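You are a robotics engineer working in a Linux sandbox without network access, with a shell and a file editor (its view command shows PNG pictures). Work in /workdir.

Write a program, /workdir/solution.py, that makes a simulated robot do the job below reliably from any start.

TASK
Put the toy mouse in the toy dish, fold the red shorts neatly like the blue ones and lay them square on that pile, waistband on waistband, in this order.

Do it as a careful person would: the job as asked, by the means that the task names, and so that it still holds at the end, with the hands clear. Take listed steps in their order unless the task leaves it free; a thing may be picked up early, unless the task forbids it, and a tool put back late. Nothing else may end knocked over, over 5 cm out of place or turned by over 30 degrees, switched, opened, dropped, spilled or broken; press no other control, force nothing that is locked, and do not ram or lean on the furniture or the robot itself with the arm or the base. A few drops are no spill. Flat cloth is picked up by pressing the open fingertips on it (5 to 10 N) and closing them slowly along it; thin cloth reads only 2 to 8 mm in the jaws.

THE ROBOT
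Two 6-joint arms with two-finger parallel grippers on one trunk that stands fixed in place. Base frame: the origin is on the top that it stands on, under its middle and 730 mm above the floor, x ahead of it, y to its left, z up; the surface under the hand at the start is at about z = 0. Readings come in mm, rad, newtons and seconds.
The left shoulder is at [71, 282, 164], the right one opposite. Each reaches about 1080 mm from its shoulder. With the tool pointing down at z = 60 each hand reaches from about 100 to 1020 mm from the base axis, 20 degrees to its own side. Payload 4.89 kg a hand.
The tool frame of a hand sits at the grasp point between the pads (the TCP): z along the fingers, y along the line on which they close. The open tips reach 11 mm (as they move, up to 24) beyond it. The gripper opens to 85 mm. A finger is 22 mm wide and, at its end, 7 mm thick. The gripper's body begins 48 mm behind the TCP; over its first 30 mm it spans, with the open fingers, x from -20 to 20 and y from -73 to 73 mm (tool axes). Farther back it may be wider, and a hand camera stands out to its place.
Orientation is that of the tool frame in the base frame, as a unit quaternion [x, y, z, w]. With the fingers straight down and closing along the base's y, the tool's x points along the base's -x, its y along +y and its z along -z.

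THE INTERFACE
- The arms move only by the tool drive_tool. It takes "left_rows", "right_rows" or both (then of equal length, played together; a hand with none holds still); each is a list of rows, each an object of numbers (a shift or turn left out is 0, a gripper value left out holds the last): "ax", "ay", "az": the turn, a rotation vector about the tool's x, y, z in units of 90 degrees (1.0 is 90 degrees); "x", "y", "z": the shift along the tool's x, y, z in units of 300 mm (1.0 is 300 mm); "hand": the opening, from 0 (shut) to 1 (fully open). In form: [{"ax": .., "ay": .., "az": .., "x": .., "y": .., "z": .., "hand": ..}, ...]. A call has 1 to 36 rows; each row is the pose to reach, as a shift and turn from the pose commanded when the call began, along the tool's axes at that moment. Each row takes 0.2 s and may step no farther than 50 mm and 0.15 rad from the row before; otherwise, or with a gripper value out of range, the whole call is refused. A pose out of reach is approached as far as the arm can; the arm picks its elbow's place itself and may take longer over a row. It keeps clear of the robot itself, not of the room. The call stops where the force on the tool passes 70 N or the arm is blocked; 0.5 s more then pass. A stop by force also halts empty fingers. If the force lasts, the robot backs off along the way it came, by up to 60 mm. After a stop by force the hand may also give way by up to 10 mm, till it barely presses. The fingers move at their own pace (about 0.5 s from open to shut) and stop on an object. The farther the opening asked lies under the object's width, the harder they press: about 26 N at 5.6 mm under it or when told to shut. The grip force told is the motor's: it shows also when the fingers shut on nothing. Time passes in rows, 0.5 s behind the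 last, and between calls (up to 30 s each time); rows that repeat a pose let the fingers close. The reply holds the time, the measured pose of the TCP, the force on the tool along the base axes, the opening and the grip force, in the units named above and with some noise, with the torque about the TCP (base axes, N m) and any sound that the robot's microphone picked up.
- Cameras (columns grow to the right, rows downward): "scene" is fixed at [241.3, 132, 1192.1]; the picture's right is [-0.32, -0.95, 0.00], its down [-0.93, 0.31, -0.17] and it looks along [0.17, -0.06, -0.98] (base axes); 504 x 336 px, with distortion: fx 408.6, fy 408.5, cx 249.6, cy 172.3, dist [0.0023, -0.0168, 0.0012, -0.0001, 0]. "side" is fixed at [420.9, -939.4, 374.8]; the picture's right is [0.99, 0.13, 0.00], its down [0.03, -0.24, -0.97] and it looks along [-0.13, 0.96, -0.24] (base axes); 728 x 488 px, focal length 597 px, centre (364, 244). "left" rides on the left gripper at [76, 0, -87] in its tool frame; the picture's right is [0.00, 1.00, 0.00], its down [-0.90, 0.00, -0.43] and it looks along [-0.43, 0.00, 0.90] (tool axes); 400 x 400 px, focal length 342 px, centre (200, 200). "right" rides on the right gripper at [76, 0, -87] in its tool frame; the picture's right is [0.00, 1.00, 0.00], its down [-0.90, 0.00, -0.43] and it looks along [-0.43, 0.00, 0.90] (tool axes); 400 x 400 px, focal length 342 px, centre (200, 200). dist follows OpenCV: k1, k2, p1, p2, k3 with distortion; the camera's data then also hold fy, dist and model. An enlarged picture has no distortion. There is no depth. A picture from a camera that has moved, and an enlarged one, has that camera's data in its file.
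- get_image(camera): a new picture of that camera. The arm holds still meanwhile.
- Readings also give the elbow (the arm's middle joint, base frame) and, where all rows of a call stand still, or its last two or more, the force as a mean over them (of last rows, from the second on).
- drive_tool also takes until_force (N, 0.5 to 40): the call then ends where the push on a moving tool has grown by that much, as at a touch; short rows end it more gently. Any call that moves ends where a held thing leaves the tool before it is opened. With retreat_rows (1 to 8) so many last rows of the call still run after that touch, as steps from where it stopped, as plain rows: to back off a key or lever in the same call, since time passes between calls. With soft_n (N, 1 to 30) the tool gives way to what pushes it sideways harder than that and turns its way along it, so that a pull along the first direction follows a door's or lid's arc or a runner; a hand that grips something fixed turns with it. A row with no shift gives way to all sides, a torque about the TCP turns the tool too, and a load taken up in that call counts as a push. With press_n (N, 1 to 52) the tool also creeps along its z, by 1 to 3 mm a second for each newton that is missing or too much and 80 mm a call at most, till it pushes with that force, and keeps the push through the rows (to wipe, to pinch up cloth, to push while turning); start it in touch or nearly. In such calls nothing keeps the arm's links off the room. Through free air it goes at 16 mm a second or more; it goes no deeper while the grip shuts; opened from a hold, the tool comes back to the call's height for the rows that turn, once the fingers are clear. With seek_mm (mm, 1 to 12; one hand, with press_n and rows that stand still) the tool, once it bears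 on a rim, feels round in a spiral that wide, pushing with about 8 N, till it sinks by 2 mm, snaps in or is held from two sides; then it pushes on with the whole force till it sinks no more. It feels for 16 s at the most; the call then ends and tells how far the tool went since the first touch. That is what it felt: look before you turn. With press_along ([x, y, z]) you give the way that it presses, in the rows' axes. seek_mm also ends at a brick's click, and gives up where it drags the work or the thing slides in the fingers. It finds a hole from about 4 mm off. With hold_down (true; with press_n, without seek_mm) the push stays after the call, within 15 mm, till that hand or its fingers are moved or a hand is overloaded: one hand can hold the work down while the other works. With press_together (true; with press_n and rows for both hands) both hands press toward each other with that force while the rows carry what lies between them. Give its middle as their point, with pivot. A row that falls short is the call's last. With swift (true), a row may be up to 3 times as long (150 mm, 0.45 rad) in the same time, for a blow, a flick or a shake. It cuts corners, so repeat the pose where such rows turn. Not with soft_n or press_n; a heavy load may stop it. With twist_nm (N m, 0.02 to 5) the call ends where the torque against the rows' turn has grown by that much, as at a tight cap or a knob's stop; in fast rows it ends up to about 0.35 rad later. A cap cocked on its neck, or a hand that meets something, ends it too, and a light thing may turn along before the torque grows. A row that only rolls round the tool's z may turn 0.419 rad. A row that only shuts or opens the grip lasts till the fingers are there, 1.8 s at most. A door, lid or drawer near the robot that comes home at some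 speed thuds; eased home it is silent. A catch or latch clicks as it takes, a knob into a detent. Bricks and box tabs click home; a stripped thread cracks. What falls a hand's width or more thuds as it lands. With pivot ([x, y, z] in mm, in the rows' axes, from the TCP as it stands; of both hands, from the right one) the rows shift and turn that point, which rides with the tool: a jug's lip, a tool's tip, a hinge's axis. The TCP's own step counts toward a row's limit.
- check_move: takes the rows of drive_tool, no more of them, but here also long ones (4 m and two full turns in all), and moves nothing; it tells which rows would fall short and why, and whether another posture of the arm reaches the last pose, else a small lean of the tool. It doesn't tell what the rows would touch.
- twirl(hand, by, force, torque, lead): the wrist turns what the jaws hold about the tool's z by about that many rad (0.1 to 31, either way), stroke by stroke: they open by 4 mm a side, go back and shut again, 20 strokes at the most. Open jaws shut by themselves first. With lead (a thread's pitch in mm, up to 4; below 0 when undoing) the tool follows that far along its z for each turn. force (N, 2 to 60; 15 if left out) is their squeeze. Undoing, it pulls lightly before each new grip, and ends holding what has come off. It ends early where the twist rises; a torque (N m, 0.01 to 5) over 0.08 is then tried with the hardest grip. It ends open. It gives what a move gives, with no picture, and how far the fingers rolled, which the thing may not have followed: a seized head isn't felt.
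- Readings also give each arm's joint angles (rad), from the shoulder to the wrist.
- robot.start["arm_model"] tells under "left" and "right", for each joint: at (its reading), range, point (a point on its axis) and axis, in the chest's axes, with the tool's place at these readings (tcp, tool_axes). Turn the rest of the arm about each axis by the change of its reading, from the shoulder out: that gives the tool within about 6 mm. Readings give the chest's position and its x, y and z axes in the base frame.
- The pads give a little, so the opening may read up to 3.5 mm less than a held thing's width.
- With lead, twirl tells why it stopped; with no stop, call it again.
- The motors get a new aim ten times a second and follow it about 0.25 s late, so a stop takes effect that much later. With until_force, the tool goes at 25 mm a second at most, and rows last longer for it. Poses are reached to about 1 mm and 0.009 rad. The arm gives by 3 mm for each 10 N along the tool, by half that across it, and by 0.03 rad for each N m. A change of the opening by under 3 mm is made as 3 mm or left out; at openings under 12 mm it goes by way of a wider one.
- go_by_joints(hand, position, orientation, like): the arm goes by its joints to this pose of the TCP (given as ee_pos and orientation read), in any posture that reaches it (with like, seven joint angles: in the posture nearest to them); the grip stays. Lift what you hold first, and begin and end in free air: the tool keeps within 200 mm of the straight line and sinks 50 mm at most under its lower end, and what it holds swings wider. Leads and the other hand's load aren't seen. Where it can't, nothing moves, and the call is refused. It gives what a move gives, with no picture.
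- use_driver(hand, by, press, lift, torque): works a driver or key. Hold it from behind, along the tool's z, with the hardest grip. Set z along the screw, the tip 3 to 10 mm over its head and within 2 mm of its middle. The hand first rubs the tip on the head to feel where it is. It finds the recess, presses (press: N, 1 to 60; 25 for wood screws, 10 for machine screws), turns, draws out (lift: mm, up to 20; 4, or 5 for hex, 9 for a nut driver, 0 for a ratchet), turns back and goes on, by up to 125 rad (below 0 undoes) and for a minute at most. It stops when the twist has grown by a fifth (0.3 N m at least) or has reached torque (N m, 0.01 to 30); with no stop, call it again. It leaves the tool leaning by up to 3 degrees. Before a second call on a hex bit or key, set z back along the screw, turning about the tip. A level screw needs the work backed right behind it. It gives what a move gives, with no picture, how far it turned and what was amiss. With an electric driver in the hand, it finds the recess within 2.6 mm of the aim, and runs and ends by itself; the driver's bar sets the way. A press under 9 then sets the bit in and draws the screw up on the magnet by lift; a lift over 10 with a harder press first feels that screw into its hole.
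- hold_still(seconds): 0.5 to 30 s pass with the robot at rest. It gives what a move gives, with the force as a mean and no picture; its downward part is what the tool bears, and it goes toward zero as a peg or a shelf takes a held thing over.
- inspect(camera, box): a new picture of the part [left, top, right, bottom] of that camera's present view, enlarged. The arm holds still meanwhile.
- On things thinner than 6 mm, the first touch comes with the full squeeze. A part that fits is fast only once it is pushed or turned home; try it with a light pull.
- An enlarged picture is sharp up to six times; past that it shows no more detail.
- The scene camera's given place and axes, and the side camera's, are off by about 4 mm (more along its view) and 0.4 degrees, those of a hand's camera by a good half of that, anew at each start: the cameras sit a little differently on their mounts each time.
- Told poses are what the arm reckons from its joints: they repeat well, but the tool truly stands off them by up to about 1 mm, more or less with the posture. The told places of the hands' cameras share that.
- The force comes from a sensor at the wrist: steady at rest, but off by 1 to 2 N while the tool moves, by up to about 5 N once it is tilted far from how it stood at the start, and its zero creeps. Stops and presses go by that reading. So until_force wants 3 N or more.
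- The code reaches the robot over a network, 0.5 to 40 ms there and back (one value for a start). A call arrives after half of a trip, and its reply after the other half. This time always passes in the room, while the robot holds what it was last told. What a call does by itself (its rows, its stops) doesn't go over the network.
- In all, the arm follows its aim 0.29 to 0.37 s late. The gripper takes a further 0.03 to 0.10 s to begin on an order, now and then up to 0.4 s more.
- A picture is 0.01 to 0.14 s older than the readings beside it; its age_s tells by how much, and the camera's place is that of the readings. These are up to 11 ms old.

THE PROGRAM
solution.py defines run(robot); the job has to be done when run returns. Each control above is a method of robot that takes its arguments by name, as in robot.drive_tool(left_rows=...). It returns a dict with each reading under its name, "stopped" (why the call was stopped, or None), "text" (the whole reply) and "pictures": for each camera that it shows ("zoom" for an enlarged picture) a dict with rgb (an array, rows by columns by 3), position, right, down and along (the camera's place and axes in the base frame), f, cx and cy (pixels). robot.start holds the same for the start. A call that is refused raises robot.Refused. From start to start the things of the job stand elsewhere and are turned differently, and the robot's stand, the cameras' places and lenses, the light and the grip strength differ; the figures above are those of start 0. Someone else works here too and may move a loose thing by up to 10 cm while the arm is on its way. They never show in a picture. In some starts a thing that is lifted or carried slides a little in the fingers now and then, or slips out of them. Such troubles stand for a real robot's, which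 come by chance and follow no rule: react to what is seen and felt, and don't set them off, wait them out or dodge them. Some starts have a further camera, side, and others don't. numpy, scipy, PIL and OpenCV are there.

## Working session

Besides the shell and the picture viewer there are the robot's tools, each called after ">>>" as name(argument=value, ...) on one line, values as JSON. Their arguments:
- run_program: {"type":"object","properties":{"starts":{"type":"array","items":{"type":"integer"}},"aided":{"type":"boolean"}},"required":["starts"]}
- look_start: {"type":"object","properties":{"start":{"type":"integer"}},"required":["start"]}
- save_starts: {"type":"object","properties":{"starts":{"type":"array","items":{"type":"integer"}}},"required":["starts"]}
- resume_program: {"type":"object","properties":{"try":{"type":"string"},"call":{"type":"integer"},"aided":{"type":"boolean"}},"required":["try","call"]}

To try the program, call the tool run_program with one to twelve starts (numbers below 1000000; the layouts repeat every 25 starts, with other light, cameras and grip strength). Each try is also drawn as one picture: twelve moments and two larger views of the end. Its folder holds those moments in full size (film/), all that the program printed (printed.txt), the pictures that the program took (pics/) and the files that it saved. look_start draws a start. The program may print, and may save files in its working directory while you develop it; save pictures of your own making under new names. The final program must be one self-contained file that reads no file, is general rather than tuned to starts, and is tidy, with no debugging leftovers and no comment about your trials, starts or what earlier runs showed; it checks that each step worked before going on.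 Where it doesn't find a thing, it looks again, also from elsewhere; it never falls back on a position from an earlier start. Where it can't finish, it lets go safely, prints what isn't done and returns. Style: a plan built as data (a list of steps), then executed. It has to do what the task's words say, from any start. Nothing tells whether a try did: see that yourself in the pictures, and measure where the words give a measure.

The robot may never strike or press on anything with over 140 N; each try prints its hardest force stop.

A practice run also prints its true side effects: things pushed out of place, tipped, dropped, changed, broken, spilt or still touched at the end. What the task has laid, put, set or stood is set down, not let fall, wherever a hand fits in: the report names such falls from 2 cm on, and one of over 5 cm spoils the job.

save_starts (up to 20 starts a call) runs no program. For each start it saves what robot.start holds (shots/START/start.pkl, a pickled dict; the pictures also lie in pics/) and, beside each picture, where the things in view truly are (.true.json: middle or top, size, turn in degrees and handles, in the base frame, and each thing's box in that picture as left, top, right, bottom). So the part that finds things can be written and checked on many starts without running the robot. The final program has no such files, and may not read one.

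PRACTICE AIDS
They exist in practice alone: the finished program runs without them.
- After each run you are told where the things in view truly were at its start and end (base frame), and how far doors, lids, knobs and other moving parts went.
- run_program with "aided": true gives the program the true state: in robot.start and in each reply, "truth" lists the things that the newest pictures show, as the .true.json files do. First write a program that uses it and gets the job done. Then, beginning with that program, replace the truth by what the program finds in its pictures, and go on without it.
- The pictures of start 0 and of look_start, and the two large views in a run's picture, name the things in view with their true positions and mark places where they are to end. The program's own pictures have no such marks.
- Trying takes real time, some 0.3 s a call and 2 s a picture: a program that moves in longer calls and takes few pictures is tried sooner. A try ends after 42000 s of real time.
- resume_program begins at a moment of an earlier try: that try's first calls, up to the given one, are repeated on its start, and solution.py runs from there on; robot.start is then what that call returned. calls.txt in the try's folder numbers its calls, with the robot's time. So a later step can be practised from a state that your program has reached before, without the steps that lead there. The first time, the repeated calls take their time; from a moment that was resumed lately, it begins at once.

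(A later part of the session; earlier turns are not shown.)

```bash
cd /workdir && ls && wc -l src/*.py && cat src/a_motion.py
```

```text
bak
dev
pics
runs
shots
solution.py
src
start0
v
  382 src/a_motion.py
  167 src/b_eyes.py
  219 src/c_finding.py
  234 src/d_handling.py
  623 src/e_job.py
 1625 total
"""Put the toy mouse in its dish, then fold the red shorts onto the pile of blue ones.

The shorts are spread by their waistband, lifted by their centre line so that they hang leg on
leg, drawn across the pile until the legs lie on it, and the waist is then turned over onto them.
"""
import contextlib
import itertools
from typing import Callable, NamedTuple

import cv2
import numpy as np
from scipy.ndimage import gaussian_filter1d, minimum_filter1d
from scipy.optimize import minimize
from scipy.spatial import cKDTree
from scipy.spatial.transform import Rotation


class Trouble(Exception):
    """A step did not work out."""


# ---------------------------------------------------------------------------- geometry
# A hand's pose is [x, y, z, yaw, lean_x, lean_y] in mm and degrees: the place of the shut
# fingertips, the line on which the fingers close, and how they lean out of the vertical.

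HANDS = ("left", "right")
OTHER = {"left": "right", "right": "left"}
BASE = {"left": np.array([60.0, 420.0]), "right": np.array([60.0, -420.0])}
UP = np.array([0.0, 0.0, 1.0])
TIP = 24.0      # the shut fingertips beyond the tool's point
FREE = np.nan   # a lean that is left to the planner


def heading(degrees):
    a = np.radians(degrees)
    return np.stack([np.cos(a), np.sin(a)], -1)


def bearing(v):
    v = np.asarray(v, float)
    return np.degrees(np.arctan2(v[..., 1], v[..., 0]))


def wrap(degrees):
    return (degrees + 180.0) % 360.0 - 180.0


def length(v):
    return np.linalg.norm(v, axis=-1)


def unit(v):
    v = np.asarray(v, float)
    return v / np.maximum(length(v), 1e-9)[..., None]


def dot(a, b):
    return (a * b).sum(-1)


class Frame:
    """Flat axes on the table: 'across' points along yaw, 'along' a quarter turn to its left."""

    def __init__(self, origin, yaw):
        self.origin, self.yaw = np.array(origin, float), float(yaw)
        self.axes = heading(np.array([yaw, yaw + 90.0]))

    def world(self, points):
        return self.origin + np.asarray(points, float) @ self.axes

    def local(self, points):
        return (np.asarray(points, float) - self.origin) @ self.axes.T


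def pose(xy, z, yaw, lean=(FREE, FREE)):
    return np.array([xy[0], xy[1], z, yaw, lean[0], lean[1]], float)


def raised(p, by):
    return p + np.array([0, 0, by, 0, 0, 0.0])


def loosened(p):
    return pose(p, p[2], p[3])


def tool_axes(poses):
    """Rotation matrices of an array of poses."""
    poses = np.atleast_2d(poses)
    c, s = heading(poses[:, 3]).T
    o = np.zeros(len(poses))
    upright = np.stack([np.stack([-s, c, o], 1), np.stack([c, s, o], 1), np.stack([o, o, o - 1], 1)], 2)
    lean = np.radians(np.stack([poses[:, 5], -poses[:, 4], o], 1))
    return Rotation.from_rotvec(lean).as_matrix() @ upright


def pose_of(tcp, axes):
    lean = unit(axes[:2, 2]) * np.degrees(np.arccos(np.clip(-axes[2, 2], -1, 1)))
    upright = Rotation.from_rotvec(np.radians([-lean[1], lean[0], 0.0]))
    tip = tcp + TIP * axes[:, 2]
    return pose(tip, tip[2], bearing(upright.apply(axes[:, 1])), lean)


def tip_shortfall(opening):
    """How far the open fingertips stand back from the shut ones."""
    return np.interp(opening, [0, 20, 40, 60, 75, 85], [0, 0.4, 2, 5.3, 9.3, 13])


# ---------------------------------------------------------------------------- reach and clearance

LINK_RADII = np.array([62, 60, 50, 58, 42, 42, 42, 42, 40, 12, 18, 18], float)
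LINK_ROOM = np.array([46, 46, 66, 66, 66, 48, 44, 44, 38, 38, 38, 38], float)  # wished from the other arm
CAMERA_POST = np.array([[[[0.0, 0.0, 0.0], [0.0, 0.0, 1100.0]]]])
MAX_MISS = 14.0   # mm by which a wished clearance may be missed
MAX_ROLL = 166.0  # range of the last joint
FULL_REACH = 1030.0  # from an arm's base, with the hand leaning out


def posture(hand, poses):
    """The arm's links as segments, its stretch, the wrist's distance from the base, and the last joint."""
    poses = np.atleast_2d(poses)
    axes = tool_axes(poses)
    x, y, z = axes[:, :, 0], axes[:, :, 1], axes[:, :, 2]
    tcp = poses[:, :3] - TIP * z
    side = 1.0 if hand == "left" else -1.0
    foot = np.broadcast_to(np.r_[BASE[hand], 0.0], tcp.shape)
    shoulder = foot + 164 * UP
    wrist3 = tcp - 242 * z
    radius = length((wrist3 - foot)[:, :2])
    swing = bearing(wrist3 - foot) + side * np.degrees(np.arcsin(134 / np.maximum(radius, 140)))
    ahead = np.c_[heading(swing), np.zeros(len(tcp))]
    inward = side * np.cross(ahead, UP)
    last_link = side * unit(np.cross(inward, z))
    wrist2 = wrist3 - 100 * last_link
    wrist1 = wrist2 - 127 * inward
    out, high = dot(wrist1 - shoulder, ahead), (wrist1 - shoulder)[:, 2]
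    stretch = np.hypot(out, high)
    span = np.clip(stretch, 60, 816)
    pitch = np.arctan2(out, high) - np.arccos((425**2 + span**2 - 392**2) / (850 * span))
    elbow = shoulder + 425 * (np.sin(pitch)[:, None] * ahead + np.cos(pitch)[:, None] * UP)
    links = [(foot, shoulder + 20 * UP), (shoulder, shoulder + 150 * inward),
             (shoulder + 138 * inward, elbow + 138 * inward), (elbow + 150 * inward, elbow - 5 * inward),
             (elbow + 7 * inward, wrist1), (wrist1 - 15 * inward, wrist2), (wrist2 - 15 * last_link, wrist3),
             (wrist3 - 15 * z, wrist3 + 120 * z), (wrist3 + 120 * z, tcp - 60 * z), (tcp - 60 * z, tcp + 15 * z),
             (tcp - 87 * z, tcp - 87 * z + 76 * x), (tcp - 50 * z - 55 * y, tcp - 50 * z + 55 * y)]
    roll = np.degrees(np.arctan2(dot(y, last_link), -dot(x, last_link)))
    return np.moveaxis(np.array(links), 2, 0), stretch, radius, roll


def segment_gaps(first, second):
    """Distances between all pairs out of two sets of segments, for each sample."""
    a, u = first[:, :, None, 0], (first[:, :, 1] - first[:, :, 0])[:, :, None]
    c, v = second[:, None, :, 0], (second[:, :, 1] - second[:, :, 0])[:, None]
    w = a - c
    uu, uv, vv, uw, vw = dot(u, u), dot(u, v), dot(v, v), dot(u, w), dot(v, w)
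    s = np.clip((uv * vw - vv * uw) / (uu * vv - uv * uv + 1e-6), 0, 1)
    t = np.clip((uv * s + vw) / vv, 0, 1)
    s = np.clip((uv * t - uw) / uu, 0, 1)
    return length(w + s[..., None] * u - t[..., None] * v)


def misses(poses):
    """By how many mm each wish for reach and clearance is missed; poses is (samples, hand, 6)."""
    missed, arms = [], []
    for i, hand in enumerate(HANDS):
        links, stretch, radius, _ = posture(hand, poses[:, i])
        own = segment_gaps(links[:, 5:], links[:, :3]) - LINK_RADII[5:, None] - LINK_RADII[:3]
        post = segment_gaps(links[:, 2:], CAMERA_POST)[:, :, 0] - LINK_RADII[2:]
        lowest = (links[..., 2].min(2) - LINK_RADII)[:, [5, 7, 8, 10, 11]].min(1)
        missed += [stretch - 795, 215 - radius, 50 - own.min((1, 2)), 50 - post.min(1),
                   np.minimum(poses[:, i, 2], 70) + 10 - lowest, 4 * (length(poses[:, i, 4:]) - 65)]
        arms.append(links)
    between = segment_gaps(*arms) - LINK_RADII[:, None] - LINK_RADII
    short = np.maximum(LINK_ROOM[:, None], LINK_ROOM) - between
    missed += [short[:, :5].max((1, 2)), short[:, 5:, :5].max((1, 2)), short[:, 5:, 5:].max((1, 2))]
    return np.maximum(np.stack(missed, 1), 0)


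def subdivide(keys, shift, turn):
    """Key poses (keys, hand, 6) with poses put between them, and where the keys went."""
    change = np.nan_to_num(np.diff(keys, axis=0))
    need = np.maximum(length(change[..., :3]) / shift, length(change[..., 3:]) / turn).max(1)
    marks = np.r_[0, np.cumsum(np.maximum(np.ceil(need - 1e-6), 1))].astype(int)
    parts = [np.linspace(a, b, n, endpoint=False) for a, b, n in zip(keys, keys[1:], np.diff(marks))]
    dense = np.concatenate(parts + [keys[-1:]])
    dense[marks] = keys
    return dense, marks


class Path:
    """Key poses of both hands, with the free leans made as small and smooth as reach and clearance allow.

    slants maps the (key, hand) of each pinch to the lean wanted there along the line on which the fingers close.
    Underway, the first poses are the present ones, and only what gets worse than in them counts as missed."""

    def __init__(self, keys, slants=None, underway=False):
        poses, self.marks = subdivide(np.array(keys, float), 80.0, 30.0)
        count = len(poses)
        free = np.isnan(poses[:, :, 4:])
        for i, k in itertools.product((0, 1), (4, 5)):
            known = np.flatnonzero(~free[:, i, k - 4])
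            poses[:, i, k] = np.interp(np.arange(count), known, poses[known, i, k]) if len(known) else 0.0
        outward = poses[:, :, :2] - [BASE[hand] for hand in HANDS]  # near its base, a hand begins by leaning toward it
        excess = dot(poses[:, :, 4:], unit(outward)) - (length(outward) - 230) / 4.5
        poses[:, :, 4:] -= free * np.maximum(excess, 0)[..., None] * unit(outward)
        closing, slant = np.zeros((count, 2, 2)), np.zeros((count, 2))
        for (key, hand), value in (slants or {}).items():
            at = self.marks[key], HANDS.index(hand)
            closing[at], slant[at] = heading(poses[at][3]), value
        upright = 0.02 + 0.6 * length(closing)[..., None]
        nudges = np.zeros((5, 1, 2, 6))
        for j in range(4):
            nudges[j + 1, 0, j // 2, 4 + j % 2] = 0.2

        def cost(values):
            lean = poses[:, :, 4:]
            lean[free] = values
            missed = (misses((poses + nudges).reshape(-1, 2, 6)) ** 2).sum(1).reshape(5, count)
            change, askew = np.diff(lean, axis=0), dot(lean, closing) - slant
            slope = ((missed[1:] - missed[0]) / 0.2).T.reshape(count, 2, 2)
            slope += 2 * upright * lean + 8 * askew[..., None] * closing
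            slope[1:] += 0.5 * change
            slope[:-1] -= 0.5 * change
            total = missed[0].sum() + (upright * lean**2).sum() + 0.25 * (change**2).sum() + 4 * (askew**2).sum()
            return total, slope[free]

        values = poses[:, :, 4:][free]
        if len(values):
            values = minimize(cost, values, jac=True, method="L-BFGS-B", options={"maxfun": 70, "ftol": 1e-3}).x
        self.cost = cost(values)[0]
        self.poses, self.keys = poses, poses[self.marks]
        missed = misses(poses)
        self.miss = np.where(missed > missed[0] + 6, missed, 0).max() if underway else missed.max()
        for i, hand in enumerate(HANDS):
            roll = np.unwrap(posture(hand, poses[:, i])[3], period=360)
            self.miss = max(self.miss, 3 * (np.abs(roll).max() - MAX_ROLL))
        self.cost += 10 * self.miss**2


def path_from(here, ways):
    """The path from the hands' poses through each one's way (a list of poses); a hand without one stays."""
    count = max(len(way) for way in ways.values())
    return Path(np.stack([[here[hand]] + list(ways.get(hand, [here[hand]] * count)) for hand in HANDS], 1), underway=True)


# ---------------------------------------------------------------------------- the arms

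class Arms:
    """Drives the hands through poses and keeps the latest readings."""

    TRAVEL_HEIGHT = 190.0

    def __init__(self, robot):
        self.robot = robot
        self.readings = dict(robot.start)
        self.aim = {hand: self.measured(hand) for hand in HANDS}
        self.trail = []  # the poses that the hands went through since the last grip

    def note(self, reply):
        self.readings.update(reply)
        return reply

    def begin_trail(self):
        self.trail = [np.array([self.aim[hand] for hand in HANDS])]

    def measured(self, hand):
        axes = Rotation.from_quat(self.readings[hand + "_orientation"]).as_matrix()
        return pose_of(np.array(self.readings[hand + "_ee_pos"], float), axes)

    def force(self, hand):
        return np.array(self.readings[hand + "_ft_force"], float)

    def opening(self, hand):
        return self.readings[hand + "_opening"]

    def squeezes(self, hand):
        return self.readings[hand + "_grasp_force"] > 6

    def astray(self, hand):
        now, aim = self.measured(hand), self.aim[hand]
        return length(now[:3] - aim[:3]) > 16 or np.abs(tool_axes(now) - tool_axes(aim)).max() > 0.12

    def resync(self, hand):
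        now = self.measured(hand)
        now[3] = self.aim[hand][3] + wrap(now[3] - self.aim[hand][3])
        self.aim[hand] = now

    def play(self, rows, openings=None, **options):
        """Run through rows of poses (hand: poses), with openings (hand: mm, one or one a row)."""
        count = len(next(iter(rows.values())))
        feeling = "press_n" in options or "until_force" in options
        for first in range(0, count, 36):
            call = {}
            for hand, poses in rows.items():
                part = np.asarray(poses)[first:first + 36]
                axes = tool_axes(self.aim[hand])[0]
                turned = axes.T @ tool_axes(part)
                shifts = (part[:, :3] - self.aim[hand][:3]) @ axes + TIP * (UP - turned[:, :, 2])
                turns = Rotation.from_matrix(turned).as_rotvec()
                call[hand + "_rows"] = [dict(zip(("x", "y", "z", "ax", "ay", "az"), map(float, values)))
                                        for values in np.c_[shifts / 300, turns / (np.pi / 2)]]
                if hand in (openings or {}):
                    for row, width in zip(call[hand + "_rows"], np.broadcast_to(openings[hand], count)[first:]):
                        row["hand"] = float(np.clip(width / 85, 0, 1))
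            try:
                reply = self.note(self.robot.drive_tool(**call, **options))
            except self.robot.Refused as refusal:
                raise Trouble("a move was refused (%s)" % refusal) from refusal
            passed = np.stack([np.broadcast_to(rows.get(hand, self.aim[hand]), (count, 6)) for hand in HANDS], 1)[first:first + 36]
            self.aim = dict(zip(HANDS, passed[-1].copy()))
            away = length(passed[..., :3] - [self.measured(hand)[:3] for hand in HANDS]).sum(1)
            self.trail += list(passed[:np.argmin(away) + 1])
            short = reply["stopped"] or any(self.astray(hand) for hand in rows)
            if feeling or short:
                for hand in rows:
                    self.resync(hand)
            if short and not feeling:
                raise Trouble("a move ended short (%s)" % (reply["stopped"] or "out of reach"))
            if reply["stopped"]:
                break
        return reply

    def follow(self, poses, openings=None, step=42.0, **options):
        """Run through poses (samples, hand, 6), the first being the present one, at so many mm a row."""
        poses = np.array(poses)
        poses[0] = [self.aim[hand] for hand in HANDS]
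        swift = step > 45
        dense = subdivide(poses, step, 18.0 if swift else 7.0)[0][1:]
        rows = {hand: dense[:, i] for i, hand in enumerate(HANDS)
                if np.abs(dense[:, i] - self.aim[hand]).max() > 0.01 or hand in (openings or {})}
        if swift:
            options["swift"] = True
        return self.play(rows, openings, **options) if rows else None

    def clear_path(self, ways):
        path = path_from(self.aim, ways)
        if path.miss > MAX_MISS:
            raise Trouble("no clear way for the arms")
        return path

    def move(self, ways, openings=None, step=42.0, **options):
        return self.follow(self.clear_path(ways).poses, openings, step, **options)

    def grip(self, openings):
        return self.play({hand: [self.aim[hand]] for hand in openings}, openings)

    def sweep(self, hand, here, goal, bend):
        """A way to the goal that goes up, round the arm's base and down, and keeps the last joint in range."""
        goal = np.array(goal)
        ends = np.array([here[:2], goal[:2]]) - BASE[hand]
        swing = wrap(np.diff(bearing(ends))[0])
        turn = swing + posture(hand, here)[3][0] - posture(hand, np.nan_to_num(goal))[3][0]
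        goal[3] = here[3] + turn + wrap(goal[3] - here[3] - turn)
        heights = np.maximum([here[2], goal[2]], self.TRAVEL_HEIGHT)
        way = []
        for s in np.linspace(0, 1, 7):
            radius = np.interp(s, [0, 1], length(ends)) + bend * np.sin(np.pi * s)
            way.append(pose(BASE[hand] + radius * heading(bearing(ends[0]) + s * swing),
                            np.interp(s, [0, 1], heights), here[3] + s * (goal[3] - here[3])))
        return [raised(here, min(40.0, heights[0] - here[2]))] + way + [goal]

    def travel(self, goals, openings=None, step=85.0, bends=(0.0, -120.0, 120.0)):
        """Take the hands to their goals through free air: together if they can, else in turn or by way of their rests."""
        apart = [{hand: goals[hand]} for hand in goals]
        rests = [{hand: self.rest(hand)} for hand in HANDS]
        routes = [[goals], apart, apart[::-1], [rests[0], goals], [rests[1], goals], rests + apart, rests[::-1] + apart[::-1]]
        for route, bend in itertools.product(routes, bends):
            here, paths = dict(self.aim), []
            for leg in route:
                paths.append(path_from(here, {hand: self.sweep(hand, here[hand], goal, bend) for hand, goal in leg.items()}))
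                here = dict(zip(HANDS, paths[-1].keys[-1]))
                if paths[-1].miss > MAX_MISS:
                    break
            else:
                return self.follow(np.concatenate([paths[0].poses] + [path.poses[1:] for path in paths[1:]]), openings, step)
        raise Trouble("no clear way for the arms")

    @staticmethod
    def rest(hand):
        """A pose out to the hand's own side, clear of the work."""
        side = 1.0 if hand == "left" else -1.0
        return pose(BASE[hand] + 430 * heading(side * 30.0), 360.0, 90 + side * 45.0, (0.0, 0.0))
```

```bash
cd /workdir && cat src/b_eyes.py src/c_finding.py
```

```text
# ---------------------------------------------------------------------------- looking

CAMERA_AT = np.array([76.0, 0.0, -87.0])  # a hand's camera in its tool frame
CAMERA_AXES = np.array([[0.0, 1.0, 0.0], [-0.903, 0.0, -0.43], [-0.43, 0.0, 0.903]])  # right, down, along


def project(picture, points):
    """Pixel positions of points in a picture, and their depths."""
    d = np.asarray(points, float) - picture["position"]
    depth = np.maximum(d @ np.asarray(picture["along"]), 1.0)
    x, y = d @ np.asarray(picture["right"]) / depth, d @ np.asarray(picture["down"]) / depth
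    if picture.get("dist") is not None:
        k1, k2, p1, p2, k3 = picture["dist"]
        r = np.minimum(x * x + y * y, 1.5)
        bulge = 1 + k1 * r + k2 * r**2 + k3 * r**3
        x, y = x * bulge + 2 * p1 * x * y + p2 * (r + 2 * x * x), y * bulge + p1 * (r + 2 * y * y) + 2 * p2 * x * y
    fy = picture.get("fy") or picture["f"]
    return np.stack([picture["cx"] + picture["f"] * x, picture["cy"] + fy * y], -1) - 0.5, depth


def viewpoints(hand, target, height):
    """Poses from which the hand's camera looks at the target, and how far each is from straight above it."""
    outward = unit(target - BASE[hand])
    poses, offsets = [], []
    for shift, drop, turn in itertools.product((0, -90, 90, -180, -300, -420), (0, 70), range(0, 360, 20)):
        eye = np.r_[target + shift * outward, height - drop]
        along = unit(np.r_[target, 0.0] - eye)
        right = unit(np.cross(np.r_[heading(turn), 0.0], along))
        axes = np.stack([right, np.cross(along, right), along], 1) @ CAMERA_AXES
        poses.append(pose_of(eye - axes @ CAMERA_AT, axes))
        offsets.append(abs(shift) + drop)
    return np.array(poses), np.array(offsets)


class Eyes:
    """Takes pictures, and marks in each what the arms hide."""

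    def __init__(self, arms):
        self.arms = arms

    def picture(self, camera):
        picture = dict(self.arms.note(self.arms.robot.get_image(camera=camera))["pictures"][camera])
        return dict(picture, camera=camera, hidden=self.hidden(picture, camera))

    def enlarged(self, picture, target, half):
        """A sharper picture of the table round the target, from where the given one was just taken."""
        corners = [(*(target + half * np.array(d)), 0.0) for d in ((1, 0), (0, 1), (-1, 0), (0, -1))]
        pixels = project(picture, corners)[0]
        centre, size = pixels.mean(0), length(pixels - pixels.mean(0)).max()
        box = np.clip([centre - size, centre + size], 0, picture["hidden"].shape[::-1]).astype(int).ravel().tolist()
        zoom = dict(self.arms.note(self.arms.robot.inspect(camera=picture["camera"], box=box))["pictures"]["zoom"])
        return dict(zoom, camera=picture["camera"], hidden=self.hidden(zoom, picture["camera"]))

    def hidden(self, picture, camera):
        mask = np.zeros(picture["rgb"].shape[:2], np.uint8)
        for hand in HANDS:
            now = self.arms.measured(hand)
            parts = list(zip(posture(hand, now)[0][0], LINK_RADII + 8))
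            if hand == camera:
                _, y, z = tool_axes(now)[0].T
                gap = self.arms.opening(hand) / 2
                parts = parts[:5] + [(now[:3] + np.array([s * (gap + 6) * y - 14 * z, s * (gap + 12) * y - 64 * z]), 16)
                                     for s in (-1, 1)]
            for (a, b), radius in parts:
                pixels, depths = project(picture, np.linspace(a, b, int(length(b - a) / radius * 3) + 2))
                for (u, v), depth in zip(pixels, depths):
                    if depth > 40 and max(abs(u), abs(v)) < 5000:
                        cv2.circle(mask, (int(u), int(v)), int(picture["f"] * radius / depth), 1, -1)
        return mask

    def look(self, target, height, hands=HANDS, opening=85.0):
        """A picture of the target from above, by whichever hand gets the better view; the other one rests."""
        arms, choices = self.arms, []
        for hand in hands:
            poses, offsets = viewpoints(hand, np.asarray(target, float), height)
            both = np.stack([poses if h == hand else np.tile(arms.rest(h), (len(poses), 1)) for h in HANDS], 1)
            roll = posture(hand, poses)[3]
            cost = (offsets + 0.25 * np.abs(roll - posture(hand, arms.aim[hand])[3])
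                    + 0.1 * length(poses[:, :3] - arms.aim[hand][:3])
                    + 50 * misses(both).max(1) + 50 * np.maximum(np.abs(roll) - 150, 0))
            choices += [(cost[k], hand, poses[k]) for k in np.argsort(cost)[:3]]
        for _, hand, goal in sorted(choices, key=lambda choice: choice[0]):
            try:
                arms.travel({hand: goal, OTHER[hand]: arms.rest(OTHER[hand])}, {hand: opening})
            except Trouble:
                continue
            arms.grip({hand: opening})
            return self.picture(hand)
        raise Trouble("no view of the table at %s" % np.round(target))


class TopView:
    """Pictures laid flat on the table, in the axes of a frame: columns go across, rows along.

    Later pictures fill in what earlier ones do not show; height is a number or a function of the place."""

    def __init__(self, pictures, frame, half, height, grain=1.5):
        self.frame, self.grain = frame, grain
        ticks = np.arange(-half, half, grain)
        self.low = ticks[0]
        self.ground = frame.world(np.stack(np.meshgrid(ticks, ticks), -1))
        shape = self.ground.shape[:2]
        points = np.dstack([self.ground, height(self.ground) if callable(height) else np.full(shape, height)])
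        self.rgb, self.seen = np.zeros(shape + (3,), np.float32), np.zeros(shape, bool)
        for picture in pictures:
            pixels = project(picture, points)[0].astype(np.float32)
            shown = cv2.remap(1 - picture["hidden"], pixels, None, cv2.INTER_NEAREST) > 0
            colours = cv2.remap(picture["rgb"], pixels, None, cv2.INTER_LINEAR, borderMode=cv2.BORDER_REPLICATE)
            self.rgb[~self.seen] = colours[~self.seen] / 255
            self.seen |= shown
        hue, self.saturation, self.value = cv2.split(cv2.cvtColor(cv2.GaussianBlur(self.rgb, (0, 0), 0.7), cv2.COLOR_RGB2HSV))
        self.hue = (hue + 45) % 360 - 45

    def world(self, pixels):
        return self.frame.world(self.low + np.asarray(pixels, float) * self.grain)

    def pixels(self, points):
        return (self.frame.local(points) - self.low) / self.grain

    def filled(self, polygon):
        mask = np.zeros(self.seen.shape, np.uint8)
        return cv2.fillPoly(mask, [np.round(self.pixels(polygon) * 8).astype(np.int32)], 1, shift=3) > 0

    def coloured(self, hues, saturation):
        return self.seen & (self.hue > hues[0]) & (self.hue < hues[1]) & (self.saturation > saturation) & (self.value > 0.06)

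    def red(self):
        return self.coloured((-22, 15), 0.27)

    def blue(self):
        return self.coloured((165, 240), 0.1)

    def purple(self):
        return self.coloured((246, 305), 0.2)

    def foreign(self):
        """What is neither wood, glare, the shorts nor the dish."""
        return self.seen & (self.value < 0.85) & ~self.coloured((-22, 70), 0.12)

    def warmth(self):
        """How far blue falls short of green: more on the wood than on the floor."""
        _, green, blue = cv2.split(cv2.GaussianBlur(self.rgb, (0, 0), 1.0))
        return (green - blue) / (green + 0.02)

    def yellow(self):
        red, green, blue = cv2.split(np.log(cv2.GaussianBlur(self.rgb, (0, 0), 0.8) + 0.02))
        yellowness, wood = 2 * green - red - blue, self.coloured((20, 40), 0.35)
        return self.coloured((32, 70), 0.25) & (yellowness > 0.2 + (np.median(yellowness[wood]) if wood.any() else 0.1))

    def patches(self, mask, least, bridge=3.0):
        """The outlines (world points) of the mask's patches of at least so many mm2, the largest first."""
        size = 2 * int(bridge / self.grain / 2) + 1
        mask = cv2.morphologyEx(mask.astype(np.uint8), cv2.MORPH_CLOSE, np.ones((size, size), np.uint8))
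        mask = cv2.morphologyEx(mask, cv2.MORPH_OPEN, np.ones((2, 2), np.uint8), anchor=(0, 0))
        contours = cv2.findContours(mask, cv2.RETR_EXTERNAL, cv2.CHAIN_APPROX_NONE)[0]
        contours = sorted(contours, key=cv2.contourArea, reverse=True)
        return [self.world(c[::-1, 0]) for c in contours if cv2.contourArea(c) * self.grain**2 >= least]

    def cut_off(self, outline):
        """The points at which the outline only ends because nothing more is seen."""
        unseen = cv2.dilate(np.pad(~self.seen, 1, constant_values=True).astype(np.uint8), np.ones((7, 7), np.uint8))[1:-1, 1:-1]
        return outline[self.sample(unseen, outline[None])[0] > 0]

    def sample(self, layer, points):
        return cv2.remap(layer, self.pixels(points).astype(np.float32), None, cv2.INTER_LINEAR)


# ---------------------------------------------------------------------------- finding things
# Outlines are arrays of table points that run anticlockwise.

# The folded shorts, across from the centre fold and along from the cross fold to the waistband.
FOLDED = np.array([(6, 9), (274, 0), (288, 25), (309, 170), (290, 201), (212, 202), (199, 271), (5, 273)], float)
# The shorts leg on leg, across from the centre fold and along from the waistband to the hems.
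HALVED = np.array([(0, 0), (190, 0), (238, 110), (278, 266), (310, 450), (35, 460), (10, 269), (0, 250)], float)
# The spread shorts, across from the hems to the waistband's middle, and along the waistband.
SPREAD = np.array([(15, -186), (15, 186), (-115, 236), (-251, 256), (-447, 256), (-447, -256), (-251, -256), (-115, -236)], float)
PILE_HEIGHT = 32.0
DISH_HEIGHT = 30.0
MOUSE_HEIGHT = 26.0
BAND_WIDTH = 35.0


def area(outline):
    return cv2.contourArea(np.float32(outline))


def middle(outline):
    m = cv2.moments(np.float32(outline))
    return np.array([m["m10"], m["m01"]]) / m["m00"]


def hull(points):
    return cv2.convexHull(np.float32(points))[:, 0].astype(float)


def depth_in(outline, points):
    """How far the points lie inside the outline's hull; outside it is below zero."""
    corners = hull(outline)
    inward = heading(bearing(np.roll(corners, -1, 0) - corners) + 90)
    return (np.asarray(points, float) @ inward.T - dot(corners, inward)).min(-1)


def depth_at(outline, point):
    """How far a point lies inside the outline itself."""
    return cv2.pointPolygonTest(np.float32(outline), tuple(map(float, point)), True)


def evenly(outline, step):
    closed = np.vstack([outline, outline[:1]])
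    run = np.r_[0, np.cumsum(length(np.diff(closed, axis=0)))]
    return np.stack([np.interp(np.arange(0, run[-1], step), run, c) for c in closed.T], 1)


def smooth(outline, blur=3.0):
    """The outline without its pixel steps, with a point each millimetre."""
    return evenly(gaussian_filter1d(evenly(outline, 1.0), blur, axis=0, mode="wrap"), 1.0)


def farthest(outline, yaw):
    return outline[np.argmax(outline @ heading(yaw))]


def box_of(outline):
    """The frame in the middle of the outline's smallest box, with 'across' on its long side, and the box's size."""
    centre, size, yaw = cv2.minAreaRect(np.float32(outline))
    return Frame(centre, yaw if size[0] >= size[1] else yaw + 90), np.array(sorted(size, reverse=True))


class Match(NamedTuple):
    """How a pattern lies best on an outline: its frame, their mean distance, and how far the outline strays out and in."""
    frame: Frame
    gap: float
    outward: float
    inward: float


def match(pattern, outline, yaws, points=None):
    """Lay the pattern on the outline, or on the given points of it, starting from each of the yaws."""
    points = evenly(outline, 6.0) if points is None else points
    dense = evenly(pattern, 1.5)
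    tree, matches = cKDTree(dense), []
    for yaw in yaws:
        frame = Frame(Frame(middle(outline), yaw).world(-middle(pattern)), yaw)
        for _ in range(40):
            gaps, nearest = tree.query(frame.local(points))
            weights = 1 / (1 + (gaps / (4 + np.median(gaps))) ** 2)
            a, b = (np.average(p, 0, weights) for p in (dense[nearest], points))
            spread = (weights[:, None] * (dense[nearest] - a)).T @ (points - b)
            yaw = bearing((spread[0, 0] + spread[1, 1], spread[0, 1] - spread[1, 0]))
            frame = Frame(b - Frame((0, 0), yaw).world(a), yaw)
        depths = np.array([depth_at(pattern, point) for point in frame.local(points)])
        matches.append(Match(frame, np.abs(depths).mean(), -depths.min(), depths.max()))
    return min(matches, key=lambda found: found.gap)


def pile_frame(view, outline):
    """The frame of the pile with this outline, or None if what shows of it has not the shape of folded shorts."""
    covered = cv2.dilate((view.red() | ~view.seen).astype(np.uint8), np.ones((13, 13), np.uint8))
    points = evenly(outline, 5.0)
    bare = view.sample(covered, points[None])[0] == 0
    if bare.mean() < 0.55:
        return None
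    found = match(FOLDED, outline, box_of(outline)[0].yaw + np.arange(0, 360, 90), points[bare])
    return found.frame if found.gap < 6.5 else None


def mouse_frame(outline):
    """The frame in the middle of the mouse's body, with 'across' from head to tail."""
    m = cv2.moments(np.float32(outline))
    return Frame(middle(outline), bearing((m["mu20"] - m["mu02"], 2 * m["mu11"])) / 2)


def table_points(view, known):
    """The rim of the bare wood that the view shows in and round a part of it (a mask) that is mostly table."""
    warmth = cv2.medianBlur(view.warmth(), 5)
    woodlike = view.coloured((16, 50), 0.15)
    if (woodlike & known).sum() * view.grain**2 < 10000:
        return np.empty((0, 2))
    glare = view.seen & (view.value > max(0.9, np.median(view.value[woodlike & known]) + 0.12))
    wood = woodlike & (warmth > np.median(warmth[woodlike & known]) - 0.07) | glare
    wood = cv2.morphologyEx(wood.astype(np.uint8), cv2.MORPH_OPEN, np.ones((3, 3), np.uint8), iterations=int(12 / view.grain))
    patches = [patch for patch in view.patches(wood, 8000) if (view.filled(patch) & known).any()]
    return hull(np.vstack(patches)) if patches else np.empty((0, 2))


def angles_of(outline, reach):
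    """The inside angle at each point of a smooth outline, between the points so far before and after it."""
    return (bearing(np.roll(outline, reach, 0) - outline) - bearing(np.roll(outline, -reach, 0) - outline)) % 360


def seam_strength(view, corner, edge, side):
    """How plainly the waistband's seam shows beside a corner: as a thin dark line in even cloth, parallel to the edge."""
    shade, strength = np.log(view.value + 0.03), 0.0
    across, along = np.meshgrid(np.arange(6.0, 52.0), np.arange(5.0, 19.0))
    for skew in (-0.2, -0.1, 0.0, 0.1, 0.2):
        rows = view.sample(shade, corner + (across + skew * (along - 11))[..., None] * side + along[..., None] * edge)
        profile = np.median(rows, 0)
        for k in np.flatnonzero(np.abs(across[0] - BAND_WIDTH) < 8.5):
            depth = np.percentile(np.minimum(rows[:, k - 5], rows[:, k + 5]) - rows[:, k], 30)
            uneven = np.abs(rows[:, :k - 5] - np.median(rows[:, :k - 5])).mean() + abs(profile[k - 7] - profile[k + 7]) / 2
            strength = max(strength, min(depth, 0.28 - depth) / (uneven + 0.03))
    return strength


class Corner(NamedTuple):
    """An end of the waistband, with unit vectors along the band and from it into the cloth."""
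    point: np.ndarray
    edge: np.ndarray
    inward: np.ndarray


def waist_corners(view, outline):
    """Up to two waist corners that face each other: right angles of the outline with the band's seam across one side."""
    angles, bends, found = angles_of(outline, 24), angles_of(outline, 10), []
    for k in np.flatnonzero((angles == minimum_filter1d(angles, 48, mode="wrap")) & (angles < 125)):
        for way in (1, -1):
            run = (k + way * np.arange(-40, 41)) % len(outline)
            edge, side = unit(outline[run[70]] - outline[run[46]]), unit(outline[run[10]] - outline[run[34]])
            square = np.exp(-((abs(wrap(bearing(edge) - bearing(side))) - 90) / 40) ** 2)
            strength = square * seam_strength(view, outline[k], edge, side)
            if strength > 0.6 and bends[run[:40]].max() < 210:
                found.append((strength, Corner(outline[k], edge, unit(side - dot(side, edge) * edge))))
    choices = [(min(strength, 3.0) / 10, [corner]) for strength, corner in found]
    for (first, a), (second, b) in itertools.combinations(found, 2):
        line = b.point - a.point
        facing = (1 + dot(a.edge, unit(line))) * (1 - dot(b.edge, unit(line))) / 4
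        if 120 < length(line) < 400:
            choices.append((facing * np.sqrt(first * second), [a, b]))
    return max(choices, key=lambda choice: choice[0])[1] if choices else []


def edge_corners(outline, yaw):
    """The ends of the outline's edge toward yaw as waist corners, the left one first; none unless it is as long as the band."""
    ends = np.array([farthest(outline, yaw + turn) for turn in (38, -38)])
    line = ends[1] - ends[0]
    corners = [Corner(point, side * unit(line), heading(bearing(line) - 90)) for point, side in zip(ends, (1, -1))]
    return corners if 280 < length(line) < 420 else []


def leg_tips(outline):
    """The farthest corners on both sides of the outline's deepest notch; none unless that is as deep as a crotch."""
    depths = depth_in(outline, outline)
    crotch = np.argmax(depths)
    scores = length(outline - outline[crotch]) * (angles_of(outline, 24) < 130)
    runs = [(crotch + way * np.arange(480)) % len(outline) for way in (1, -1)]
    return [outline[run[np.argmax(scores[run])]] for run in runs] if depths[crotch] > 85 else []


class Marks(NamedTuple):
    """Points of spread shorts; the frame lies at the waistband's middle, with 'across' from the hems to the waist."""
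    frame: Frame
    corners: list
    hems: np.ndarray  # the inner hem corners in that frame, the left one first
    gap: float        # the outline's mean distance from that of smoothly spread shorts


def spread_marks(outline, yaw):
    """The marks of the shorts with this outline, or None if they do not lie spread with the waist roughly toward yaw."""
    found = match(SPREAD, hull(outline), [yaw - 25, yaw + 25])
    corners = edge_corners(outline, found.frame.yaw)
    if not corners or found.gap > 28 or area(outline) < 0.7 * area(SPREAD) or abs(wrap(found.frame.yaw - yaw)) > 55:
        return None
    frame = Frame((corners[0].point + corners[1].point) / 2, bearing(-corners[0].inward))
    across, along = frame.local(outline).T
    sides = [along[(np.abs(across + 45) < 25) & (side * along > 0)].mean() for side in (1, -1)]
    frame = Frame(frame.world((np.median(across[(np.abs(along) < 25) & (across > -200)]), np.mean(sides))), frame.yaw)
    local = frame.local(outline)
    crotch = np.argmax(np.where((np.abs(local[:, 1]) < 70) & (local[:, 0] < -150), local[:, 0], -np.inf))
    runs = [local[(crotch - side * np.arange(300)) % len(local)] for side in (1, -1)]
    hems = np.array([run[np.argmax(run @ (-1.0, -side))] for run, side in zip(runs, (1, -1))])
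    return Marks(frame, corners, hems, found.gap)


def creased_share(view, polygon):
    """The share of a patch of cloth that shows creases or the edges of layers."""
    shade = cv2.GaussianBlur(np.log(view.value + 0.03), (0, 0), 2.0 / view.grain)
    return (np.hypot(*np.gradient(shade, view.grain))[view.filled(polygon)] > 0.02).mean()


def has_moved(view, outline):
    """Whether bare wood shows well inside the outline that a thing had."""
    size = 2 * int(20 / view.grain) + 1
    inside = cv2.erode(view.filled(outline).astype(np.uint8), np.ones((size, size), np.uint8)) > 0
    return (inside & view.coloured((19, 50), 0.15)).sum() * view.grain**2 > 1500
```

```bash
cd /workdir && cat src/d_handling.py
```

```text
# ---------------------------------------------------------------------------- handling cloth

HOLDING = (1.3, 24.0)  # what shut jaws read with something in them


class Grip(NamedTuple):
    """Where a hand pinches cloth. At an edge it slants and drifts inward, so that a finger gets under it."""
    spot: np.ndarray
    height: float
    yaw: float
    opening: float = 42.0
    slant: float = 0.0
    drift: float = 0.0
    reads: tuple = HOLDING      # what the jaws read on a sound hold
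    deeper: tuple = (0.0, 0.0)  # the step into the cloth after a pinch that caught too little

    def closed(self):
        """The hand's pose once its jaws have shut."""
        return pose(self.spot + self.drift * self.opening * heading(self.yaw), self.height, self.yaw)


def edge_grip(point, height, inward, bite, reads=HOLDING):
    return Grip(point + heading(inward) * (bite - 14) / 2, height, inward, bite + 14, 12.0, 0.4, reads, 8 * heading(inward))


def touching(p, opening):
    """The pose in which the fingertips, so far open, stand round p's place and just touch its height."""
    x, y, z = tool_axes(p)[0].T
    return raised(p, 11 * abs(x[2]) + (opening / 2 + 7) * abs(y[2])) + np.r_[z * tip_shortfall(opening), 0, 0, 0]


def carry_path(grips, ways):
    """The best path down to the grips (keys 0 and 1), up (key 2) and on through the ways; the jaws may face either way."""
    count, paths = 3 + max(len(way) for way in ways.values()), []
    for flips in itertools.product((0.0, 180.0), repeat=len(grips)):
        keys, slants = {hand: np.tile(Arms.rest(hand), (count, 1)) for hand in HANDS}, {}
        for (hand, grip), flip in zip(grips.items(), flips):
            down = pose(grip.spot, grip.height, grip.yaw)
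            keys[hand] = np.array([raised(down, 110), down, raised(down, 25)] + list(ways[hand])) + [0, 0, 0, flip, 0, 0]
            slants[1, hand] = -grip.slant if flip else grip.slant
        paths.append(Path(np.stack([keys[hand] for hand in HANDS], 1), slants))
    return min(paths, key=lambda path: path.cost)


def best_hand(grip, way):
    """The hand that is better placed for a grip and the way on from it, and its path."""
    return min(((hand, carry_path({hand: grip}, {hand: way})) for hand in HANDS), key=lambda choice: choice[1].cost)


class Pincher:
    """Pinches cloth up, carries it and lets it go."""

    PRESS = 7.0

    def __init__(self, arms):
        self.arms = arms

    def holds(self, hand, reads=HOLDING):
        return reads[0] < self.arms.opening(hand) < reads[1]

    def take(self, grips, path, glance):
        """Go to the grips and pinch them, anew where the jaws read amiss; gives how often each hand had to.

        glance(hand) comes before the first touch."""
        if path.miss > MAX_MISS:
            raise Trouble("the arms cannot make that move with the shorts")
        self.arms.travel(dict(zip(HANDS, path.keys[0])), {hand: grip.opening for hand, grip in grips.items()})
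        posed = dict(zip(HANDS, self.counted(path.keys[1:2])[0]))
        self.approach(grips, posed)
        for hand in grips:
            glance(hand)
        self.pinch(grips, posed)
        repeats = {hand: self.pinch_anew(hand, grip, posed[hand]) for hand, grip in grips.items()}
        self.check(grips)
        return repeats

    def pinch_anew(self, hand, grip, posed):
        """Until the hold is sound: deeper where it was too thin, a little to one side where it was too thick."""
        arms = self.arms
        for repeats, side in enumerate((5.0, -5.0)):
            if self.holds(hand, grip.reads):
                return repeats
            shift = side * heading(grip.yaw)
            if arms.opening(hand) <= grip.reads[0]:
                posed, shift = posed + np.r_[grip.deeper, 0, 0, 0, 0], (0.0, 0.0)
                grip = grip._replace(opening=min(grip.opening + 2 * dot(grip.deeper, heading(grip.yaw)), 80.0))
            arms.move({hand: [raised(arms.aim[hand], -17)]})
            arms.grip({hand: grip.opening})
            arms.move({hand: [raised(arms.aim[hand], 30)]})
            again = {hand: grip}, {hand: posed + np.r_[shift, 0, 0, 0, 0]}
            self.approach(*again)
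            self.pinch(*again)
        return 2

    def counted(self, poses):
        """The poses with their yaws shifted by whole turns to begin where the hands are."""
        poses = np.array(poses)
        poses[:, :, 3] += 360 * np.round(([self.arms.aim[hand][3] for hand in HANDS] - poses[0, :, 3]) / 360)
        return poses

    def approach(self, grips, posed):
        near = {hand: raised(touching(posed[hand], grip.opening), 4) for hand, grip in grips.items()}
        self.arms.move({hand: [loosened(raised(near[hand], 36)), near[hand]] for hand in grips},
                       {hand: grip.opening for hand, grip in grips.items()}, step=36)

    def pinch(self, grips, posed):
        """Press the open fingertips on the cloth, close them along it and lift."""
        arms, wide = self.arms, {hand: grip.opening for hand, grip in grips.items()}

        def drifted(hand, shut):
            return np.r_[heading(grips[hand].yaw) * grips[hand].drift * shut, 0, 0, 0, 0]

        def closed_to(hand, opening):
            return touching(posed[hand], opening) - touching(posed[hand], wide[hand]) + drifted(hand, wide[hand] - opening)

        for _ in range(4):
            arms.play({hand: [arms.aim[hand]] * 2 for hand in grips}, wide, press_n=self.PRESS)
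            if all(arms.force(hand)[2] > 4.5 for hand in grips):
                break
        else:
            raise Trouble("the fingertips met nothing to pinch")
        count = int(np.ceil((max(wide.values()) - 17) / 7))
        closing = {hand: np.linspace(wide[hand], 17, count + 1)[1:] for hand in grips}
        arms.play({hand: [arms.aim[hand] + closed_to(hand, opening) for opening in closing[hand]] for hand in grips},
                  closing, press_n=self.PRESS)
        arms.begin_trail()
        arms.play({hand: [raised(arms.aim[hand] + drifted(hand, shut), z) for shut, z in ((5, 2.5), (10, 5), (15, 9), (20, 25))]
                   for hand in grips}, dict.fromkeys(grips, 0.0))

    def check(self, hands):
        for hand in hands:
            if not self.holds(hand):
                raise Trouble("the %s hand has no hold of the shorts" % hand)

    def carry(self, path, first, last, held, step=42.0):
        """Follow the path from one of its keys to another."""
        self.arms.follow(self.counted(path.poses[path.marks[first]:path.marks[last] + 1]), step=step)
        self.check(held)

    def tauten(self, lay):
        """Draw the hands apart, step by step, until the cloth between them pulls; gives their distance."""
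        arms = self.arms
        line = arms.aim["left"][:2] - arms.aim["right"][:2]
        span, apart = length(line), np.r_[unit(line) / 2, 0, 0, 0, 0]

        def pull():
            return dot(arms.force("right") - arms.force("left"), apart[:3])

        def widen(by, **options):
            arms.move({"left": [loosened(arms.aim["left"] + by * apart)], "right": [loosened(arms.aim["right"] - by * apart)]},
                      **options)
            return length(arms.aim["left"][:2] - arms.aim["right"][:2])

        slack = pull()
        if span < lay.taut - 45:
            span = widen(lay.taut - 35 - span, until_force=2 * lay.pull)
        while pull() - slack < lay.pull and span < lay.taut + 60:
            span = widen(5.0 if pull() - slack > lay.pull / 2 else 11.0)
            self.check(HANDS)
        return span

    def hang_and_lay(self, frame, lay, surface):
        """With both hands holding: lift the cloth, draw it taut, lay it down and let go."""
        span = length(self.arms.aim["left"][:2] - self.arms.aim["right"][:2]) + 4
        self.arms.move(lifting(self.arms.aim, frame, lay))
        self.check(HANDS)
        if lay.pull:
            span = self.tauten(lay)
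        self.arms.move(laying(self.arms.aim, frame, lay, span, surface))
        self.check(HANDS)
        self.release(HANDS)

    def release(self, hands, away=(0.0, 0.0), opening=32.0):
        """Open the jaws and draw them up out of the cloth."""
        arms = self.arms
        arms.grip(dict.fromkeys(hands, opening))
        shift = np.r_[away, 70, 0, 0, 0]
        arms.move({hand: [arms.aim[hand] + 0.2 * shift, loosened(arms.aim[hand] + shift)] for hand in hands}, step=30.0)

    def put_back(self):
        """Take what the hands still hold back the way it came, and let it go."""
        if self.arms.trail and any(self.holds(hand) and self.arms.squeezes(hand) for hand in HANDS):
            with contextlib.suppress(Trouble):
                self.arms.follow(self.arms.trail[::-1], step=35.0)
        for _ in range(2):
            with contextlib.suppress(Trouble):
                return self.release(HANDS, opening=46.0)


class Lay(NamedTuple):
    """How cloth that hangs between the hands is drawn down onto the table along a frame's 'across'."""
    taut: float    # their distance once the cloth is taut, about
    pull: float    # the force that tells so, or 0 where it was taut as it lay
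    share: float   # how much of that distance lies to the left of the frame's origin
    course: list   # across, and height


def lifting(holding, frame, lay):
    """Ways from the hands' poses that lift cloth until it hangs, turned part of the way to the frame."""
    left, right = holding["left"][:2], holding["right"][:2]
    centre, yaw, span = (left + right) / 2, bearing(left - right), length(left - right)
    shift, turn = frame.world((lay.course[0][0], 0.0)) - centre, wrap(frame.yaw + 90 - yaw)
    ways = {hand: [] for hand in HANDS}
    for up, on in ((0.2, 0.0), (0.85, 0.1), (1.0, 0.25)):
        for hand, side in zip(HANDS, (0.5, -0.5)):
            spot = centre + on * shift + side * max(span - 10, 180) * heading(yaw + on * turn)
            askew = wrap(2 * (yaw + 90 - holding[hand][3])) / 2
            ways[hand].append(pose(spot, up * lay.course[0][1], holding[hand][3] + askew + on * turn))
    return ways


def laying(hanging, frame, lay, span, surface):
    """Ways from the hands' poses with the cloth hanging between them, through the lay's course."""
    line = hanging["left"][:2] - hanging["right"][:2]
    turn, ways = wrap(frame.yaw + 90 - bearing(line)), {}
    for hand, share in zip(HANDS, (lay.share, lay.share - 1)):
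        spots = frame.world([(across, share * span) for across, _ in lay.course])
        ways[hand] = [pose(spot, max(z, surface(spot, 30.0) + (z + 3 * lay.course[-1][1]) / 4), hanging[hand][3] + turn)
                      for spot, (_, z) in zip(spots, lay.course)]
    centre, goal = (hanging["left"] + hanging["right"]) / 2, (ways["left"][0] + ways["right"][0]) / 2
    detour = np.clip(length((goal - centre)[:2]) - 400, 0, 300) * np.array([0.6, 0.0, 0.25])  # round the bases, over the dish
    for s in (0.75, 0.5, 0.25, 0.0):
        at = (centre + s * (goal - centre))[:3] + np.sin(np.pi * s) * detour
        for hand, side in zip(HANDS, (0.5, -0.5)):
            ways[hand].insert(0, pose(at[:2] + side * span * heading(bearing(line) + s * turn), at[2], hanging[hand][3] + s * turn))
    return ways


def hanging_path(grips, frame, lay, surface):
    up = lifting({hand: grip.closed() for hand, grip in grips.items()}, frame, lay)
    down = laying({hand: up[hand][-1] for hand in HANDS}, frame, lay, lay.taut, surface)
    return carry_path(grips, {hand: up[hand] + down[hand] for hand in HANDS})
```

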